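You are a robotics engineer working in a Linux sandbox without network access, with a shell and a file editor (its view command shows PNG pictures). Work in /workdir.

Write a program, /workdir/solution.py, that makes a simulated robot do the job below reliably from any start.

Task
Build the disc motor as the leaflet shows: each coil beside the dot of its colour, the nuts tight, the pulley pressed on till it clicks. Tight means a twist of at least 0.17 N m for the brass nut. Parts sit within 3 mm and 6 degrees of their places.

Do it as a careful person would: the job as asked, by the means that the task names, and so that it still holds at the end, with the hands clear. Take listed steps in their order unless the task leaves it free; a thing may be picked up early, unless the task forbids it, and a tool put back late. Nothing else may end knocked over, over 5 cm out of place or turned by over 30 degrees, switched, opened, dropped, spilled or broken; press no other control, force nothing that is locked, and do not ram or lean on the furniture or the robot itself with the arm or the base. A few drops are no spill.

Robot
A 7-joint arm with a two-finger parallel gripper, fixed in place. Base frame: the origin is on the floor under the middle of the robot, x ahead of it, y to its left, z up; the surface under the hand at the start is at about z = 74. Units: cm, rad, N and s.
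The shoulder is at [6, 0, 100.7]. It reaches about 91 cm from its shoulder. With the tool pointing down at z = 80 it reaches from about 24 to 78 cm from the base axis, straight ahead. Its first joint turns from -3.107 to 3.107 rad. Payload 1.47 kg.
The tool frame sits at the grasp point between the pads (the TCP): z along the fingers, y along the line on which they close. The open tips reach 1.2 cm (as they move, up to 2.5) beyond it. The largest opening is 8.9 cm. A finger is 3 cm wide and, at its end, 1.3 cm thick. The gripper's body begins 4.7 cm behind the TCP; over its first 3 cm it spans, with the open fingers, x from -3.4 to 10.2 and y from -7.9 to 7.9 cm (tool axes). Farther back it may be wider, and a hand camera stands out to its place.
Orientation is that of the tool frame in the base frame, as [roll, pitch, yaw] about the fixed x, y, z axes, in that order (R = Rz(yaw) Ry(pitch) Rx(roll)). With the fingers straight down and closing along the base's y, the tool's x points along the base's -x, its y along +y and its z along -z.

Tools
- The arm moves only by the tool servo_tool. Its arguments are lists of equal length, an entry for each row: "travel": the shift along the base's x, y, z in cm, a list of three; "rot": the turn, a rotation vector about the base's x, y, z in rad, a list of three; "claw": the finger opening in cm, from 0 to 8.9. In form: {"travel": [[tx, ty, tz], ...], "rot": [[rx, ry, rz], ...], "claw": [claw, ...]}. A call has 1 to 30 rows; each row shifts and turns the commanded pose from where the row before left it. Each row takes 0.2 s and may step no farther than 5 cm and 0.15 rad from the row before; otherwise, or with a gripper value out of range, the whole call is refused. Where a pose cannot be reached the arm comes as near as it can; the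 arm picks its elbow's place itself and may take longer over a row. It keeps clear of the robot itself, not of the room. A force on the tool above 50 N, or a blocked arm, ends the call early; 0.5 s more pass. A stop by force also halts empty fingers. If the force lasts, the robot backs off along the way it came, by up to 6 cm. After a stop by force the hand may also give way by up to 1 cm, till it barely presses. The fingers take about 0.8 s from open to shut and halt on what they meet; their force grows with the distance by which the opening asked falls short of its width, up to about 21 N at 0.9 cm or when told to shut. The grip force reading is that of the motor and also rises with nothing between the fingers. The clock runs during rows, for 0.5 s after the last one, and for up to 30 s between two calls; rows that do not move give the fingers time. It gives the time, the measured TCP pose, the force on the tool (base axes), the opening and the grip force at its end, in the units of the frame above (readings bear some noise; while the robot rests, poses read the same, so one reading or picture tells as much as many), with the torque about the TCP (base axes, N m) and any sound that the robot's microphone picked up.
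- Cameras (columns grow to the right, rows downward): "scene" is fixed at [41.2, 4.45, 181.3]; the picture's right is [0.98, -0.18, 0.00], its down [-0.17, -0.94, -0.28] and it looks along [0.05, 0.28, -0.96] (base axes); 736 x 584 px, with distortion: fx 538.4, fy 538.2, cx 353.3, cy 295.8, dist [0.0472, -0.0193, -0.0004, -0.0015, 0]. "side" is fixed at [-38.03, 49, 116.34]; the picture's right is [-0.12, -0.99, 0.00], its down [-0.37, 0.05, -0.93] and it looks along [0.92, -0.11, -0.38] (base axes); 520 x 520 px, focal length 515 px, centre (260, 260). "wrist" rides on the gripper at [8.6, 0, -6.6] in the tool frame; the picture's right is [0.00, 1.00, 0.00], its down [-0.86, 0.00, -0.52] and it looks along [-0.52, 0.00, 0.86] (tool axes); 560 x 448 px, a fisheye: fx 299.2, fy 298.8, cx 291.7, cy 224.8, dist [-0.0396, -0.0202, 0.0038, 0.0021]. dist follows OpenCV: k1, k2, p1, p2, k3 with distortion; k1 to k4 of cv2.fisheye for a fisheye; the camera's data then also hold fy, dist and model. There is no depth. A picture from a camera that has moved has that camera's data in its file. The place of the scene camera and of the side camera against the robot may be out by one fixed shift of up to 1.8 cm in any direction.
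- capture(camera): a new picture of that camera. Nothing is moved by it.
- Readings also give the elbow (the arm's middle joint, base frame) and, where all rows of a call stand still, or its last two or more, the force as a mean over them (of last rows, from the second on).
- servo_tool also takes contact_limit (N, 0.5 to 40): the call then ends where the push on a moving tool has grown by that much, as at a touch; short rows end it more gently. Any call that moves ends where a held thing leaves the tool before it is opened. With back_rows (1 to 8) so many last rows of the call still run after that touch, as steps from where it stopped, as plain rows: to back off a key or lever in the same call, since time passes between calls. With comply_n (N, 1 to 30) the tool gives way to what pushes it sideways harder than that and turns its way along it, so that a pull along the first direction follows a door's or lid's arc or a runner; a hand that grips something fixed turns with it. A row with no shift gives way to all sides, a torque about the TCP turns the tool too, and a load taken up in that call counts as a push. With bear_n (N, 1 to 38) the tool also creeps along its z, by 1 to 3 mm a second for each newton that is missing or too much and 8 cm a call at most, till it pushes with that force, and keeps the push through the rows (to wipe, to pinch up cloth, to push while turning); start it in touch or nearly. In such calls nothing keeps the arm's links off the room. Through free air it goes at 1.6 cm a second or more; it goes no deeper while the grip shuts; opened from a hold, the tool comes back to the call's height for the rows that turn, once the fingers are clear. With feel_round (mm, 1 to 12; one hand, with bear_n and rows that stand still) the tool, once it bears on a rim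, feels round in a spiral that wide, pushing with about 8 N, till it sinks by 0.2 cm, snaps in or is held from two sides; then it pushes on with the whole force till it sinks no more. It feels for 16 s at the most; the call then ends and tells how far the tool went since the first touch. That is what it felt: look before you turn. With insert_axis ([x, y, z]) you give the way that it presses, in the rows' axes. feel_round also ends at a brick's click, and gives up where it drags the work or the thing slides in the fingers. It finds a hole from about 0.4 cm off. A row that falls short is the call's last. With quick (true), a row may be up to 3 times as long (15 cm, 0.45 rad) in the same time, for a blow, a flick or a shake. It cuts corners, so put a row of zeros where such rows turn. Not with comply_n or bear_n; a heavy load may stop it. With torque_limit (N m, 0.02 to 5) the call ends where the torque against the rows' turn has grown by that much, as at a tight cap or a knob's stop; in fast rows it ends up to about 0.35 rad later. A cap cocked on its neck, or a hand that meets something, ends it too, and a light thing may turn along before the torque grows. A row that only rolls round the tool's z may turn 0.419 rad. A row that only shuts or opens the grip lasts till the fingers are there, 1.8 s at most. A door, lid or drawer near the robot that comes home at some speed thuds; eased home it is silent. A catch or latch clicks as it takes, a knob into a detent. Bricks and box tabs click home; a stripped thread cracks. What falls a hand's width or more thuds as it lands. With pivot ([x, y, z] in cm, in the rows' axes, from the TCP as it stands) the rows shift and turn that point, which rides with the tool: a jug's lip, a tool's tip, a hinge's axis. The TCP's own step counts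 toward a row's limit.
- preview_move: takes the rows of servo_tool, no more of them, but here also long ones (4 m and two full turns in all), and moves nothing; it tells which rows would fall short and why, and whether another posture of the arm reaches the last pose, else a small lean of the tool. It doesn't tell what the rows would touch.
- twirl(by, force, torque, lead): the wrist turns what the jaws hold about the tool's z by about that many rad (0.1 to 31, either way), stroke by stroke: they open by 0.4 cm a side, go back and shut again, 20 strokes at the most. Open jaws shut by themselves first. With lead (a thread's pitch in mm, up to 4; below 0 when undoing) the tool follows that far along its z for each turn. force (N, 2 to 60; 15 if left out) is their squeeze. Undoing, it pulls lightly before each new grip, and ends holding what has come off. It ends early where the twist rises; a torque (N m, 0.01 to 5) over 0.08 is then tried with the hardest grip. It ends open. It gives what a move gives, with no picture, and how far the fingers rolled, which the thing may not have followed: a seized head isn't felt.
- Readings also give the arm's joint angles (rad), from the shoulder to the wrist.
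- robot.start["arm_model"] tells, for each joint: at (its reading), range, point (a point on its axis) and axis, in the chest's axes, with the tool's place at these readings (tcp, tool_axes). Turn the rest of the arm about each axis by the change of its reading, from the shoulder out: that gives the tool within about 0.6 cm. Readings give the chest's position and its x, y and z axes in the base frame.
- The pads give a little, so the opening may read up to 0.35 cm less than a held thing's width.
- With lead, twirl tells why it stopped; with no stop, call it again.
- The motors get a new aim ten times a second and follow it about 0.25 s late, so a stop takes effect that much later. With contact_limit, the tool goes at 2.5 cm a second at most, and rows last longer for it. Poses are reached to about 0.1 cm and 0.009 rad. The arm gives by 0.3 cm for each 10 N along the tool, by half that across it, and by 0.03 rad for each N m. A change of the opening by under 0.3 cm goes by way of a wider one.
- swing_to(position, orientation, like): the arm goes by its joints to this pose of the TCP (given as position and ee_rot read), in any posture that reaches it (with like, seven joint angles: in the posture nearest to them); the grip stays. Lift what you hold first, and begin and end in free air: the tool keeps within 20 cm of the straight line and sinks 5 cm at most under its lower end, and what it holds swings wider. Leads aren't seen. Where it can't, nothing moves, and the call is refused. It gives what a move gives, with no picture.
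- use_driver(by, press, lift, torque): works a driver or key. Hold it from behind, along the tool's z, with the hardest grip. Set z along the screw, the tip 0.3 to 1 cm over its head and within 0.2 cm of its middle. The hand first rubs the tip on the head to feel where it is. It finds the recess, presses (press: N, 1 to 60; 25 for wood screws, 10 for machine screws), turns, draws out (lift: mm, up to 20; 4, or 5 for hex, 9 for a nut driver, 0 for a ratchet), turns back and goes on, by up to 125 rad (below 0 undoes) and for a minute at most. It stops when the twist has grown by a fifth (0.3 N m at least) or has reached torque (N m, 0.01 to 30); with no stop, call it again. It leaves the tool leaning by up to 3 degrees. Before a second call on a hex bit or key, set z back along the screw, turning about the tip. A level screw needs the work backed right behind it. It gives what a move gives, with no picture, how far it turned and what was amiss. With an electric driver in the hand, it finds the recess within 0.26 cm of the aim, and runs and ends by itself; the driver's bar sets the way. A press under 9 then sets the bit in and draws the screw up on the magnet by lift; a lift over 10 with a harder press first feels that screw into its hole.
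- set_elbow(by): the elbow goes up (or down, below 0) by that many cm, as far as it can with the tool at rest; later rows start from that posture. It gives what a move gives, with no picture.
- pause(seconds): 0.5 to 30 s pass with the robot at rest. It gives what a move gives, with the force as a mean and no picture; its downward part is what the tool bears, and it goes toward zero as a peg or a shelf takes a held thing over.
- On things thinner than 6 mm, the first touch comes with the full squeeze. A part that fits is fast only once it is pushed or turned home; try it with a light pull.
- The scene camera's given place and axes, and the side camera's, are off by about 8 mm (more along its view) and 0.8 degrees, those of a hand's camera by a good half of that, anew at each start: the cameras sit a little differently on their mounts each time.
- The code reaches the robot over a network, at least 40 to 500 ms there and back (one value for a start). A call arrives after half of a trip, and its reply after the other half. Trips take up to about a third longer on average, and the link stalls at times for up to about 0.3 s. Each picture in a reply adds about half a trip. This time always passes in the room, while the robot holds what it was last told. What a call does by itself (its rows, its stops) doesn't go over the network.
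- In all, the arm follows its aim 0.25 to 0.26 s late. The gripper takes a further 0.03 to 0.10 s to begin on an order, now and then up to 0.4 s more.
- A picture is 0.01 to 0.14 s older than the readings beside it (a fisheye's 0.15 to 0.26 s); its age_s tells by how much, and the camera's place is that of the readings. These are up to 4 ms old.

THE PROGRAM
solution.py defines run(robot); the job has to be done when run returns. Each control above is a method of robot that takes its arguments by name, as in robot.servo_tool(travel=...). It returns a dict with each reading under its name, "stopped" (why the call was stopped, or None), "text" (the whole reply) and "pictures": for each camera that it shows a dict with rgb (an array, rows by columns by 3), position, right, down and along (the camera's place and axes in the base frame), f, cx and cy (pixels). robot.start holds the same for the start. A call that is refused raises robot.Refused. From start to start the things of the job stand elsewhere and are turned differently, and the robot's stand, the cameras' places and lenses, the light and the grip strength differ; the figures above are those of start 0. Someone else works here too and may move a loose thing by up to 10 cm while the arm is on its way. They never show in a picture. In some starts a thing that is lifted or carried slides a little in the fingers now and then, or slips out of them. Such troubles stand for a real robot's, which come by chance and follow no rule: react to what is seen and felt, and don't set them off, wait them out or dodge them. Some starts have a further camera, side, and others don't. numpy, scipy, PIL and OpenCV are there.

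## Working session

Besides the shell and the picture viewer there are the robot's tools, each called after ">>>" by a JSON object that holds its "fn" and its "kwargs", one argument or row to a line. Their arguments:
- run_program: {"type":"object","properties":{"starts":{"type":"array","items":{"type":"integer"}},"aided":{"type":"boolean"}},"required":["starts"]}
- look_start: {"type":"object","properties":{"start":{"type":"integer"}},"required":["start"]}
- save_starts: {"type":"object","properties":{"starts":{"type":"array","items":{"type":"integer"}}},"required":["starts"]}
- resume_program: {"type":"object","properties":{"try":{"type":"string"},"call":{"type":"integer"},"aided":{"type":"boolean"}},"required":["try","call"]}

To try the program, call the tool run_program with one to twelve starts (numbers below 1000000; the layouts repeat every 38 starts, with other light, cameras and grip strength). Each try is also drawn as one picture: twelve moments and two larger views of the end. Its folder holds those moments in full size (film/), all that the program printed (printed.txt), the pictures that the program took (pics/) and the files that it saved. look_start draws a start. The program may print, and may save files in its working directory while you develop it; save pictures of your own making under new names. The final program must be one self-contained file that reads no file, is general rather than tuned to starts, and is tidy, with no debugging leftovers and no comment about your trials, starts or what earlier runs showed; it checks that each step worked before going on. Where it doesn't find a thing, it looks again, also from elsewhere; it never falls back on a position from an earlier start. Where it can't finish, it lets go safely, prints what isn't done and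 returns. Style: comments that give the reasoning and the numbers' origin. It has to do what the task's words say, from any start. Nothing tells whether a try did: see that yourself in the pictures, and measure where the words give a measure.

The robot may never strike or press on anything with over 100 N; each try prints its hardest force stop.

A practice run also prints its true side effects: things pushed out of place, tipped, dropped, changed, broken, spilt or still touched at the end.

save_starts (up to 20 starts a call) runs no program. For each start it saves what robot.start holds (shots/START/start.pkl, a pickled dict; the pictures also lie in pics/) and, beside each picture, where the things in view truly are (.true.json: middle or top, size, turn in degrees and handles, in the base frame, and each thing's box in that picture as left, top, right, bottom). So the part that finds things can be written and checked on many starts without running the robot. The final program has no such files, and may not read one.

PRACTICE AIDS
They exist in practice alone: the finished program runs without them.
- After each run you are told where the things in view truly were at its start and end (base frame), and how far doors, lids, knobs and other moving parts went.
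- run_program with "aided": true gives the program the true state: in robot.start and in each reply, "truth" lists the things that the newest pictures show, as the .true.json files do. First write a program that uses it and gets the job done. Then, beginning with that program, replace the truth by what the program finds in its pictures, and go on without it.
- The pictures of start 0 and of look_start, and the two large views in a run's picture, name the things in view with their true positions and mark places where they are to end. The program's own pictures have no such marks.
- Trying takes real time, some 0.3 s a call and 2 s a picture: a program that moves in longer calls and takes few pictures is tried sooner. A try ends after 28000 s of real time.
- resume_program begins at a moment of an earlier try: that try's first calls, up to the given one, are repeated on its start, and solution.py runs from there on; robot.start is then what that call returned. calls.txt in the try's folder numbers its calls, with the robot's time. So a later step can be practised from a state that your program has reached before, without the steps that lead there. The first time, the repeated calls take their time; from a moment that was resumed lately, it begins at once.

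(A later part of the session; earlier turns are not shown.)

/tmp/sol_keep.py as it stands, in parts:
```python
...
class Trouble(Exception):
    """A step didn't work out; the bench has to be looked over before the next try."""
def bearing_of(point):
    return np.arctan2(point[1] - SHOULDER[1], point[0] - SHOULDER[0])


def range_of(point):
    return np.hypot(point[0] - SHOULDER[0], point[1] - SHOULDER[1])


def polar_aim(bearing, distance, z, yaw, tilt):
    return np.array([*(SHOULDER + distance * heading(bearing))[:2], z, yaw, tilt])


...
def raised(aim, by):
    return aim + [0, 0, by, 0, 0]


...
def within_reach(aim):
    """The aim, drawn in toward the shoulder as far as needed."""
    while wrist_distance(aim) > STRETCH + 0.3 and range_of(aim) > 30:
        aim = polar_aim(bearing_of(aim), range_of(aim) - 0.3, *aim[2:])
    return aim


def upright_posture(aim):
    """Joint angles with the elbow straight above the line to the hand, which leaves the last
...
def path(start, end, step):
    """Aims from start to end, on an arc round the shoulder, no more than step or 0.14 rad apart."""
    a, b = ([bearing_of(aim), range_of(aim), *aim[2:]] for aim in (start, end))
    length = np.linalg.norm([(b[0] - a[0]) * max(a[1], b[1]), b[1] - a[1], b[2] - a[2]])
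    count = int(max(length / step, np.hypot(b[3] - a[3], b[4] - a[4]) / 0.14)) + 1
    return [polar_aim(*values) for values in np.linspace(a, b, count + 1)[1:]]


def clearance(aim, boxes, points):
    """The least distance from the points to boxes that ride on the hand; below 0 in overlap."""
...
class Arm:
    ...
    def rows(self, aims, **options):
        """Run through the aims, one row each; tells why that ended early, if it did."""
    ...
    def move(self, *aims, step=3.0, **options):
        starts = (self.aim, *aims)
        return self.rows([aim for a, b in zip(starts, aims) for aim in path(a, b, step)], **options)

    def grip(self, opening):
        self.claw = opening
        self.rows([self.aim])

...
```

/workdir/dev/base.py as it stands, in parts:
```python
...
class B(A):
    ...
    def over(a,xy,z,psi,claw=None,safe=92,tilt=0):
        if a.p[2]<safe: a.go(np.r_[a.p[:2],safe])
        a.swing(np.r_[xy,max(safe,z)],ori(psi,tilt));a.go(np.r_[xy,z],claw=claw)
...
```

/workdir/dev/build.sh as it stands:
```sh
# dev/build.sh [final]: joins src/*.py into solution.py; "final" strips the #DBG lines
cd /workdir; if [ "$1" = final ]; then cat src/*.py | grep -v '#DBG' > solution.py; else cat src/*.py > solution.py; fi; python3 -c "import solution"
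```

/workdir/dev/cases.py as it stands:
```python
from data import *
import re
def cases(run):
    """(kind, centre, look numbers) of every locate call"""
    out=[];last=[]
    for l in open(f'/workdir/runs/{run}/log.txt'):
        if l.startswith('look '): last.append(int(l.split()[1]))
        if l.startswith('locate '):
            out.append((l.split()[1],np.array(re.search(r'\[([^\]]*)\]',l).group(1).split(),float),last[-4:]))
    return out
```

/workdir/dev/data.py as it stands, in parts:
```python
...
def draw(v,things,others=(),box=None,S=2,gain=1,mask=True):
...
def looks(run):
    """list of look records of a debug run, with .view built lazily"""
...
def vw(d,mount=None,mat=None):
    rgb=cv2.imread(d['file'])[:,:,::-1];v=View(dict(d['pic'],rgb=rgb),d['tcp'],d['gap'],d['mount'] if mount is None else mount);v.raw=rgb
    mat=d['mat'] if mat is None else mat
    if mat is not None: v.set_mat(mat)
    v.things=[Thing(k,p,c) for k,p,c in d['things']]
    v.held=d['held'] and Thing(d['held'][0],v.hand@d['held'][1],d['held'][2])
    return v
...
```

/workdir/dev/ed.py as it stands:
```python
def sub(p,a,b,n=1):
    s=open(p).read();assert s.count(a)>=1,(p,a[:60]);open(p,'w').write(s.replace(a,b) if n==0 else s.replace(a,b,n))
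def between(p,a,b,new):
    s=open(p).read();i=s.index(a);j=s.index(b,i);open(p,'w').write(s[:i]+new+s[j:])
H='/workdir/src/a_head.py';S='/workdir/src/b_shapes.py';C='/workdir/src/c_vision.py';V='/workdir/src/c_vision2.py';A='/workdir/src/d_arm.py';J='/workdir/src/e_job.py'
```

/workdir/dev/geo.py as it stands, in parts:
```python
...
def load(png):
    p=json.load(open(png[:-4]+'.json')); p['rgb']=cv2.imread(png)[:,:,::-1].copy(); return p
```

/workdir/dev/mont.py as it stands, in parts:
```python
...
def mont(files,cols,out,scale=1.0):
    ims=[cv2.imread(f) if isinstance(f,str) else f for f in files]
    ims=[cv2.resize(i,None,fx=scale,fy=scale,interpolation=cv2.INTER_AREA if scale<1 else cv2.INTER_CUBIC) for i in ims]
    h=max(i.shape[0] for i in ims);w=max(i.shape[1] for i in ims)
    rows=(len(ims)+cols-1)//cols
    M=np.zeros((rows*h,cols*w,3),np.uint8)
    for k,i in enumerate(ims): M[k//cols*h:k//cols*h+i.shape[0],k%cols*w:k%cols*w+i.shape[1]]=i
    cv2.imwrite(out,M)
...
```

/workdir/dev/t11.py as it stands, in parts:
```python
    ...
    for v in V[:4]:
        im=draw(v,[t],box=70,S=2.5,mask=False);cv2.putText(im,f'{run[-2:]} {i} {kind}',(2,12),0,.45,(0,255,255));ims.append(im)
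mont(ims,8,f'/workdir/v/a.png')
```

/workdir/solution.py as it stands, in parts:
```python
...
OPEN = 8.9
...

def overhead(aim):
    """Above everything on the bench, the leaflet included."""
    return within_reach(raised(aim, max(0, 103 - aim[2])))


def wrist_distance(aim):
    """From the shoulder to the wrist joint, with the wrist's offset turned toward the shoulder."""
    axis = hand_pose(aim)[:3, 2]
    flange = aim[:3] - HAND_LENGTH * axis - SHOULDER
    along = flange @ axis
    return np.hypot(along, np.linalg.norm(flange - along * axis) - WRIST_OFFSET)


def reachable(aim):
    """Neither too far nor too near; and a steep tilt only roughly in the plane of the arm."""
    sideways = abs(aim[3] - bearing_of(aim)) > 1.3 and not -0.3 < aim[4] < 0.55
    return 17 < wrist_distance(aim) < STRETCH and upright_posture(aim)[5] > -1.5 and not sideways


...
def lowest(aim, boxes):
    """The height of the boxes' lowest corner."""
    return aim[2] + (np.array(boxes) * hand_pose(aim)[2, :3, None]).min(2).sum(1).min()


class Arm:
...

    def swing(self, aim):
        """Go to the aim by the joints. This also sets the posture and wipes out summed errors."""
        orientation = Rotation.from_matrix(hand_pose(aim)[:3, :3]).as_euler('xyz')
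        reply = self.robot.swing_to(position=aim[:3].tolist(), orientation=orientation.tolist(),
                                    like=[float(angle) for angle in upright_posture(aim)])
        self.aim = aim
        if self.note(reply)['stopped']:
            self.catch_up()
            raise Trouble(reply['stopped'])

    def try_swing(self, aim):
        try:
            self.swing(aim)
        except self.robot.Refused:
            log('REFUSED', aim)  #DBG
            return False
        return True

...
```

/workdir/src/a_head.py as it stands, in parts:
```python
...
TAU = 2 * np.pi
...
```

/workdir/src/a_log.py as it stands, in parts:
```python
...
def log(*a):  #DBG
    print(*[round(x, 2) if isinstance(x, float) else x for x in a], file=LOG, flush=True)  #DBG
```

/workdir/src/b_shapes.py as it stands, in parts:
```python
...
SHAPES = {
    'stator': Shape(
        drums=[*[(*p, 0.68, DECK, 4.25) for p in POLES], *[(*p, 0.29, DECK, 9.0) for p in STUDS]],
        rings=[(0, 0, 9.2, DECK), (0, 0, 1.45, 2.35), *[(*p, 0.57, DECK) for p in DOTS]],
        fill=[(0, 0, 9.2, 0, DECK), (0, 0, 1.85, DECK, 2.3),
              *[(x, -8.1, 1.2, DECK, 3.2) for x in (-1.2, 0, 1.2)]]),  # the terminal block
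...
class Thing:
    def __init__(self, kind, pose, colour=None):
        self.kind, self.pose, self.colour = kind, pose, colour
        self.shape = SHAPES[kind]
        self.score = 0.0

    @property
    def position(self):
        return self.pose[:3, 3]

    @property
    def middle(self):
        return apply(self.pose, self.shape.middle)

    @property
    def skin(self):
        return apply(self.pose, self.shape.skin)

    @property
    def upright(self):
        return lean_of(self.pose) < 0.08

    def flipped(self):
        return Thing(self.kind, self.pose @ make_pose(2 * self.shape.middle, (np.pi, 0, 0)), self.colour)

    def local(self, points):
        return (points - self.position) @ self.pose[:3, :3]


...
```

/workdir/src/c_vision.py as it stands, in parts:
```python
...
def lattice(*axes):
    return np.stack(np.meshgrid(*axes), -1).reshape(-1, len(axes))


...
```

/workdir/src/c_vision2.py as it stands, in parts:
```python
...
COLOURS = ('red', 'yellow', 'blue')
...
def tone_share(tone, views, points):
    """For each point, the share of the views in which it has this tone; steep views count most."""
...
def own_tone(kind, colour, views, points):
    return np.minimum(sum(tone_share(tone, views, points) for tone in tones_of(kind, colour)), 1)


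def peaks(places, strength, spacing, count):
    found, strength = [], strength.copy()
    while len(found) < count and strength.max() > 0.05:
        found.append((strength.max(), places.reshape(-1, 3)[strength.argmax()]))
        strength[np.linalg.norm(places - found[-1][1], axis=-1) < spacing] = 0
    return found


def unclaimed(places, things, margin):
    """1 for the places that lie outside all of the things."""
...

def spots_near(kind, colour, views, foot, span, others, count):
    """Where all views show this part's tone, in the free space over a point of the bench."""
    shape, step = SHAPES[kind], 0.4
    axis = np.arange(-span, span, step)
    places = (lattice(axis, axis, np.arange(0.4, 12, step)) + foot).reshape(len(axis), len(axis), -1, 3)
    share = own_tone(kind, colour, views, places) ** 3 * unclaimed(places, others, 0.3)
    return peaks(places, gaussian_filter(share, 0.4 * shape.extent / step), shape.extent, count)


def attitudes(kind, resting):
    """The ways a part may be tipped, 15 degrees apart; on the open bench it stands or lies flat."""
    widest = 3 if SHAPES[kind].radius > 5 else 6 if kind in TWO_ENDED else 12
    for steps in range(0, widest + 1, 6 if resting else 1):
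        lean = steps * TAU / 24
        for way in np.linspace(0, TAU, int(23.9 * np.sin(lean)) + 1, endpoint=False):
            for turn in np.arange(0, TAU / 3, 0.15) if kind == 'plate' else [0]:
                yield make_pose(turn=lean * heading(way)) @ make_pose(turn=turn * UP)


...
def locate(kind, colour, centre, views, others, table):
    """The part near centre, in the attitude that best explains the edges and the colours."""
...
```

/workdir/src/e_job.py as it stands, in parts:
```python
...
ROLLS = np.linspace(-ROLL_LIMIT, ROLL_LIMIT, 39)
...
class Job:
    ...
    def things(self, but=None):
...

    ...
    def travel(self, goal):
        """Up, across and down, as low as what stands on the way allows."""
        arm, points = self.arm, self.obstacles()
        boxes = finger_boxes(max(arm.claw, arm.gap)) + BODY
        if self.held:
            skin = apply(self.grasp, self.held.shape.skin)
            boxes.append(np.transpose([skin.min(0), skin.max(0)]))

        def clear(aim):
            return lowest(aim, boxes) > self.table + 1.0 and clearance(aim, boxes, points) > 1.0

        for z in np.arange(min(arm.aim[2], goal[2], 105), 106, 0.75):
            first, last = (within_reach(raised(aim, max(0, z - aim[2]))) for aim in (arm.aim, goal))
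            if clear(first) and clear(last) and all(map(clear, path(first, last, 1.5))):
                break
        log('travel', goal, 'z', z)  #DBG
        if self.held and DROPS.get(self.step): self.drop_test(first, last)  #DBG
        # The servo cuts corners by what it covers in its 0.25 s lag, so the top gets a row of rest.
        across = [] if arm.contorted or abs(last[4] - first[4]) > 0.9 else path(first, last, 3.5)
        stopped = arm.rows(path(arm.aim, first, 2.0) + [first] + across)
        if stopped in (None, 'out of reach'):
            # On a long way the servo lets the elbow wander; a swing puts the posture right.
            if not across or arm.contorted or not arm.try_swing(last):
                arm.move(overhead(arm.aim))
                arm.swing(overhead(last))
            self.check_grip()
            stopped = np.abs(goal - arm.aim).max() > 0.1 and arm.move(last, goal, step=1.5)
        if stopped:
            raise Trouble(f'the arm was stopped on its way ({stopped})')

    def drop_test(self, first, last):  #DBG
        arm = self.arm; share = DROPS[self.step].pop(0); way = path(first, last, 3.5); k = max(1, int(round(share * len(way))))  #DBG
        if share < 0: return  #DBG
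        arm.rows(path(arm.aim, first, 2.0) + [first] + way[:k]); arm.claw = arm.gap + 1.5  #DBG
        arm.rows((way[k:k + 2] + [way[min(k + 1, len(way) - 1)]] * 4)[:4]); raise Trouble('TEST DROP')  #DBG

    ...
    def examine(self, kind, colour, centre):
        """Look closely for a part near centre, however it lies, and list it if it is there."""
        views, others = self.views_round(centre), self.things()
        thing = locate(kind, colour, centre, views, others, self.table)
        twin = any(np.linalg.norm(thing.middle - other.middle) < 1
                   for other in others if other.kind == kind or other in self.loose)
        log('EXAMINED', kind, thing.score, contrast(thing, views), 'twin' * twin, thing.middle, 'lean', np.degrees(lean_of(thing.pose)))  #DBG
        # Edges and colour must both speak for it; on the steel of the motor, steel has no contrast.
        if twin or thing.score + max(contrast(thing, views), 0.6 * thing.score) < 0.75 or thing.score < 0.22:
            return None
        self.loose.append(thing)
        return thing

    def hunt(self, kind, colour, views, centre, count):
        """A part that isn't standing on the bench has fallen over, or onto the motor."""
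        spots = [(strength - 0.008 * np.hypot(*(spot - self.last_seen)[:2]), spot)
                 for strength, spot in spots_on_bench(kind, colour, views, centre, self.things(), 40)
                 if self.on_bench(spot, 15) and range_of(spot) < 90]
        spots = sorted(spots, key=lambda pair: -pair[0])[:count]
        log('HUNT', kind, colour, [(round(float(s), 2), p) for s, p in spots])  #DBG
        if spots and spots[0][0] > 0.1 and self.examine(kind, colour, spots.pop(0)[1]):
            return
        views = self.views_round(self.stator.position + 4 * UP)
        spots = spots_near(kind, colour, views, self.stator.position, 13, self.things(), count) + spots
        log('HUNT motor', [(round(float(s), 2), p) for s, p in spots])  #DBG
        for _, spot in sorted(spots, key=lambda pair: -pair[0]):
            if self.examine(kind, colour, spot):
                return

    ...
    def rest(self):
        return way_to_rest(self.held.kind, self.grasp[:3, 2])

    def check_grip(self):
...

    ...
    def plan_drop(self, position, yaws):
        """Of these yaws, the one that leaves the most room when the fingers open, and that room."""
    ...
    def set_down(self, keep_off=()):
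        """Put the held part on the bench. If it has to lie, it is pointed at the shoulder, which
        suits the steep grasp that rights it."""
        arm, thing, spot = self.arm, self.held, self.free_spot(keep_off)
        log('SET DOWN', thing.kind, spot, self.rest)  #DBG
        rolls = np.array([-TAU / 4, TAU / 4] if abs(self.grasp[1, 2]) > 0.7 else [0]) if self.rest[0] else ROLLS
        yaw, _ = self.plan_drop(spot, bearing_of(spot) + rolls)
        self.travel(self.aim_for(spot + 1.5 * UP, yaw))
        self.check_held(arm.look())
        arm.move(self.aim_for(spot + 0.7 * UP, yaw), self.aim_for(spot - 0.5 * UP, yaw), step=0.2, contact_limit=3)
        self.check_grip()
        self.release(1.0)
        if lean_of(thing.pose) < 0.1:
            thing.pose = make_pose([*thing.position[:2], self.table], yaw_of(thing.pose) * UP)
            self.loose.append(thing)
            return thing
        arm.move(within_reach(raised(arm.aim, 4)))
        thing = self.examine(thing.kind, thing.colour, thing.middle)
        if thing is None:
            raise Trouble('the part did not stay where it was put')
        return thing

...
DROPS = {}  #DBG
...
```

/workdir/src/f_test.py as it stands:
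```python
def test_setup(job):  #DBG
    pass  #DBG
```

```bash
cd /workdir/dev && python3 - <<'E'
from ed import *
between(A,"def overhead(aim):","def wrist_distance",'''def overhead(aim):
    """Above everything on the bench, the leaflet included, and not too close to the shoulder."""
    distance = max(range_of(aim), 30 + 22 * np.sin(aim[4]))
    return within_reach(polar_aim(bearing_of(aim), distance, max(aim[2], 103), *aim[3:]))


def squared(aim):
    """The aim, turned into the plane of the arm."""
    return np.array([*aim[:3], bearing_of(aim), aim[4]])


def folded(aim):
    """Whether the wrist is bent past straight, as steep tilts need."""
    return aim[4] > 0.55 and upright_posture(aim)[5] < -0.15


''')
sub(A,"""    sideways = abs(aim[3] - bearing_of(aim)) > 1.3 and not -0.3 < aim[4] < 0.55
""","""    sideways = abs(aim[3] - bearing_of(aim)) > (0.6 if aim[4] > 0.55 else 1.3 if aim[4] < -0.3 else np.pi)
""")
sub(A,'''    def swing(self, aim):''','''    @property
    def stray(self):
        """How far the hand may stray while a swing puts the posture right. The joints' geometry
        gives 1.3 cm for 0.6 rad of the upper arm's twist and 3.2 cm for 0.8 rad."""
        angles = self.reply['joint angles']
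        return 5 * max(abs(angles[2]), abs(angles[4]) / 2) ** 2

    def swing(self, aim):''')
sub(A,'''    def try_swing(self, aim):''','''    def swing_over(self, goal):
        """Rise, and swing in the arm's plane to high above the goal. A swing that changes the
        tilt by much would sag, and be refused."""
        self.move(overhead(self.aim))
        start, end = ([bearing_of(aim), range_of(aim), aim[4]] for aim in (self.aim, goal))
        for bearing, distance, tilt in np.linspace(start, end, int(abs(end[2] - start[2]) / 0.55) + 2)[1:]:
            self.swing(overhead(polar_aim(bearing, distance, 0, bearing, tilt)))

    def try_swing(self, aim):''')
between(J,"        def clear(aim):\n","    def drop_test",'''        def clear(aim, margin=1.0):
            return lowest(aim, boxes) > self.table + margin and clearance(aim, boxes, points) > margin

        def crossing(start, end):
            for z in np.arange(min(start[2], end[2], 105), 106, 0.75):
                first, last = (within_reach(raised(aim, max(0, z - aim[2]))) for aim in (start, end))
                if clear(first) and clear(last) and all(map(clear, path(first, last, 1.5))):
                    break
            return first, last

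        def go(first, last):
            # The servo cuts corners by what it covers in its 0.25 s lag, so they get a row of rest.
            stopped = arm.rows(path(arm.aim, first, 2.0) + [first] + path(first, last, 3.5))
            self.check_grip()
            if stopped not in (None, 'out of reach'):
                raise Trouble(f'the arm was stopped on its way ({stopped})')

        log('travel', goal)  #DBG
        if self.held and DROPS.get(self.step): self.drop_test(*crossing(arm.aim, goal))  #DBG
        if arm.contorted or folded(arm.aim) or folded(goal):
            # Passing through straight, the servo would turn the wrist over.
            go(*crossing(arm.aim, squared(arm.aim)))
            arm.swing_over(goal)
            first, last = crossing(squared(goal), goal)
            go(first, last)
        else:
            first, last = crossing(arm.aim, goal)
            go(first, last)
            # On a long way the servo lets the elbow wander; a swing puts the posture right.
            if abs(last[4] * np.sin(last[3] - bearing_of(last))) < 0.1:
                top = last
                while top[2] < 103 and not clear(top, min(0.6 + arm.stray, 4.9)):
                    top = within_reach(raised(top, 0.75))
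                if top is not last:
                    arm.move(top)
                arm.try_swing(top)
        stopped = np.abs(goal - arm.aim).max() > 0.1 and arm.move(last, goal, step=1.5)
        self.check_grip()
        if stopped:
            raise Trouble(f'the arm was stopped on its way ({stopped})')

''')
sub(J,"""            arm.move(overhead(arm.aim))
            arm.grip(OPEN)
""","""            arm.swing_over(arm.aim * [1, 1, 1, 1, 0])
            arm.grip(OPEN)
""")
sub(J,"""        rolls = np.array([-TAU / 4, TAU / 4] if abs(self.grasp[1, 2]) > 0.7 else [0]) if self.rest[0] else ROLLS
        yaw, _ = self.plan_drop(spot, bearing_of(spot) + rolls)
""","""        by_its_ends, (lean, tilt) = abs(self.grasp[1, 2]) > 0.7, self.rest
        rolls = [-TAU / 4, TAU / 4] if by_its_ends else [0] if lean or abs(tilt) > 0.3 else ROLLS
        yaw, _ = self.plan_drop(spot, bearing_of(spot) + np.array(rolls))
""")
# re-centring
between(V,"def spots_near","def attitudes",'''def tone_in_space(kind, colour, views, foot, span, others):
    """Places in the free space over a point of the bench, and how much of a lump of this part's
    size and tone the views show there."""
    shape, step = SHAPES[kind], 0.4
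    axis = np.arange(-span, span, step)
    places = (lattice(axis, axis, np.arange(0.4, 12, step)) + foot).reshape(len(axis), len(axis), -1, 3)
    share = own_tone(kind, colour, views, places) ** 3 * unclaimed(places, others, 0.3)
    return places, gaussian_filter(share, 0.4 * shape.extent / step)


''')
sub(J,"spots_near(kind, colour, views, self.stator.position, 13, self.things(), count)","peaks(*tone_in_space(kind, colour, views, self.stator.position, 13, self.things()), 2, count)")
sub(J,"""        thing = locate(kind, colour, centre, views, others, self.table)
""","""        # It may have rolled some way off, but a like tone counts the less the farther off it is.
        places, strength = tone_in_space(kind, colour, views, [*centre[:2], self.table], 7, others)
        best = (strength - 0.06 * np.linalg.norm(places - centre, axis=-1)).argmax()
        log('recentre', strength.flat[best], places.reshape(-1, 3)[best] - centre)  #DBG
        if strength.flat[best] < 0.02:
            return None
        thing = locate(kind, colour, places.reshape(-1, 3)[best], views, others, self.table)
""")
E
cat > t7.py <<'E'
from cases import *
import data
out=[]
data.log=lambda *a: out.append(a)
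ims=[]
for run in sys.argv[1:]:
    L=looks(run);C=cases(run);seen=[]
    for i,(kind,c,ls) in enumerate(C):
        if any(k==kind and np.linalg.norm(c-d)<1 for k,d in seen): continue
        seen.append((kind,c))
        V=[vw(L[n]) for n in ls];th=V[0].things
        col=None
        if kind=='coil': col=max(COLOURS,key=lambda k:tone_share(k,V,c+lattice(*[np.linspace(-1.5,1.5,7)]*3)).mean())
        job=Job.__new__(Job);job.views_round=lambda c:V;job.things=lambda:th;job.stator=th[0];job.loose=[t for t in th[1:] if t.kind not in ('rack','leaflet')];out.clear()
        t0=time.time();t=job.examine(kind,col,c);e=out[-1]
        if len(out)>1 and (t or e[2]+e[3]>.6): print(run[-2:],i,kind,'OK' if t else '--',f'{time.time()-t0:.0f}s str={out[0][1]:.2f} s={e[2]:.2f} c={e[3]:.2f}',e[4],(e[5]-c).round(1),int(e[7]),flush=True)
        if t: im=draw(V[2],[t],box=110,S=1.2,mask=False);cv2.putText(im,f'{run[-2:]} {i} {kind}',(2,12),0,.45,(0,255,255));ims.append(im)
mont(ims,10,f'/workdir/v/{sys.argv[1]}.png')
E
(python3 t7.py 014_start2 014_start5 014_start9 015_start3 > /tmp/o1.txt 2>&1 &  python3 t7.py 014_start12 015_start5 015_start8 015_start10 > /tmp/o2.txt 2>&1; wait); cut -c1-100 /tmp/o1.txt /tmp/o2.txt | sed 's/  */ /g'
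```

```text
t2 0 sleeve OK 4s str=0.43 s=0.62 c=0.68 [ 0.1 -0.1 0. ] 89
t2 1 nut OK 5s str=0.36 s=0.66 c=0.71 [ 1.9 0.4 -0.2] 0
t2 2 nut OK 5s str=0.38 s=0.67 c=0.71 [-0. -0. 0.] 0
t2 3 shaft OK 7s str=0.14 s=0.34 c=0.67 [-0.4 -0.2 -0. ] 93
t2 4 shaft OK 7s str=0.11 s=0.33 c=0.58 [ 0. -0. 0.] 93
t2 11 coil OK 6s str=0.70 s=0.48 c=0.84 [ 0.6 0.3 -0. ] 89
t5 0 sleeve OK 5s str=0.44 s=0.62 c=0.71 [-0.9 0.3 0.1] 89
t5 1 sleeve OK 5s str=0.53 s=0.64 c=0.61 [ 0.1 -0.3 0.1] 89
t5 2 coil OK 6s str=0.71 s=0.48 c=0.86 [-0.1 0.1 0. ] 89
t5 3 pulley OK 6s str=0.74 s=0.45 c=0.91 [-0.5 0.8 0. ] 88
t5 4 pulley OK 5s str=0.70 s=0.39 c=0.89 [0. 0. 0.] 88
t9 0 sleeve OK 3s str=0.44 s=0.64 c=0.77 [ 0.2 -0.9 0. ] 89
t9 2 pulley OK 20s str=0.71 s=0.44 c=0.86 [-2.2 0.1 0. ] 86
t9 3 sleeve OK 4s str=0.45 s=0.64 c=0.74 [-0.7 0.2 0.1] 89
t9 4 pulley OK 16s str=0.68 s=0.42 c=0.88 [-0. -0.2 0.9] 86
t9 5 coil OK 9s str=0.88 s=0.56 c=0.77 [-0.1 0.3 1.3] 40
t9 10 coil OK 11s str=0.65 s=0.30 c=0.66 [ 0.3 -0.4 0.6] 88
t9 13 coil -- 10s str=0.74 s=0.68 c=0.82 twin [-5.6 6.8 -8. ] 0
t3 0 nut OK 4s str=0.34 s=0.69 c=0.72 [-0.3 0.2 -0.1] 0
t3 1 bearing OK 4s str=0.94 s=0.70 c=0.77 [-3.7 0.3 -0.8] 0
t3 2 bearing OK 5s str=0.95 s=0.73 c=0.68 [0. 0. 0.] 0
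t3 3 shaft OK 5s str=0.10 s=0.32 c=0.57 [-0.5 0.1 -0. ] 93
t3 4 coil OK 4s str=0.68 s=0.52 c=0.82 [-0.2 -0.2 -0.1] 89
t3 6 nut OK 5s str=0.59 s=0.61 c=0.78 [-2.8 -3.9 -0.2] 179
t3 7 nut OK 5s str=0.32 s=0.59 c=0.67 [-0.1 -0. 0. ] 179
12 0 nut OK 5s str=0.66 s=0.36 c=0.80 [6.6 2.9 0.1] 89
12 3 bearing OK 6s str=0.93 s=0.74 c=0.77 [-0. -0. 0.] 0
12 4 nut OK 5s str=0.58 s=0.37 c=0.84 [-0.1 -0.1 0.3] 88
12 6 bearing OK 6s str=0.92 s=0.39 c=0.37 [-2.6 -2. 1. ] 86
12 7 bearing OK 6s str=0.66 s=0.43 c=0.49 [0.4 0.9 0.1] 89
12 24 pulley OK 6s str=0.72 s=0.41 c=0.90 [ 0.7 -0.6 -0. ] 88
12 25 pulley OK 22s str=0.68 s=0.40 c=0.90 [ 0. -0.1 -0. ] 88
12 26 pulley OK 4s str=0.88 s=0.37 c=0.86 [-0. -0. 0.7] 9
12 35 pulley -- 20s str=0.42 s=0.49 c=0.78 twin [-0.9 0.3 -2.2] 7
t5 0 bearing OK 5s str=0.93 s=0.71 c=0.87 [ 1.5 1.5 -0.8] 0
t5 1 coil OK 3s str=0.68 s=0.68 c=0.87 [-2.6 -3.1 -0.4] 0
t5 2 coil OK 3s str=0.62 s=0.68 c=0.87 [0. 0. 0.] 0
t5 3 nut OK 4s str=0.40 s=0.54 c=0.70 [-2.6 -1.5 -0.1] 179
t5 4 nut OK 4s str=0.34 s=0.54 c=0.71 [-0.3 0.3 -0.1] 178
t8 0 nut OK 4s str=0.37 s=0.54 c=0.70 [-1.4 -2.3 -0.1] 179
t8 7 nut -- 5s str=0.73 s=0.25 c=0.41 [-5.6 0.2 0.1] 98
10 0 nut OK 5s str=0.55 s=0.34 c=0.81 [-0.5 1. 0. ] 89
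10 1 rotor OK 1s str=0.87 s=0.62 c=0.82 [ 0. -0. -0.] 0
10 2 nut OK 4s str=0.51 s=0.38 c=0.82 [ 0.2 -0. 0.3] 88
10 3 coil OK 5s str=0.82 s=0.71 c=0.92 [ 0. -0. -0.] 0
10 5 bearing OK 4s str=0.94 s=0.73 c=0.75 [ 0.2 0.1 -0.3] 0
10 12 nut OK 4s str=0.53 s=0.36 c=0.83 [-0. -0.6 0. ] 89
```

```bash
cd /workdir && ls shots | tr '\n' ' '; cd dev && python3 - <<'E'
from ed import *
sub(J,"< 0.75 or thing.score < 0.22","< 0.8 or thing.score < 0.22")
E
cat > mktest.py <<'E'
"""dev/mktest.py "{start: {step: [shares]}}" writes src/f_test.py with the drops to inject at these starts"""
import sys,pickle
plan=eval(sys.argv[1]) if len(sys.argv)>1 else {}
keys={tuple(pickle.load(open(f'/workdir/shots/{s}/start.pkl','rb'))['pictures']['scene']['position']):d for s,d in plan.items()}
keys={tuple(round(float(x),1) for x in k):d for k,d in keys.items()}
open('/workdir/src/f_test.py','w').write(f"""def test_setup(job):  #DBG
    for key, drops in {keys!r}.items():  #DBG
        if np.abs(np.array(job.arm.robot.start['pictures']['scene']['position']) - key).max() < 0.11: DROPS.update(drops)  #DBG
    log('DROPS', DROPS)  #DBG
""")
E
python3 mktest.py "{13:{14:[.3],16:[1]},15:{9:[.4],13:[1]},16:{0:[1],15:[.5]},17:{7:[.3],17:[1]},20:{3:[1],10:[1]}}"; cd ..; bash dev/build.sh
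```

```text
0 1 10 11 12 13 14 15 16 17 18 19 2 20 21 22 23 24 25 26 27 28 29 3 30 31 32 33 34 35 36 37 4 5 6 7 8 9 
```

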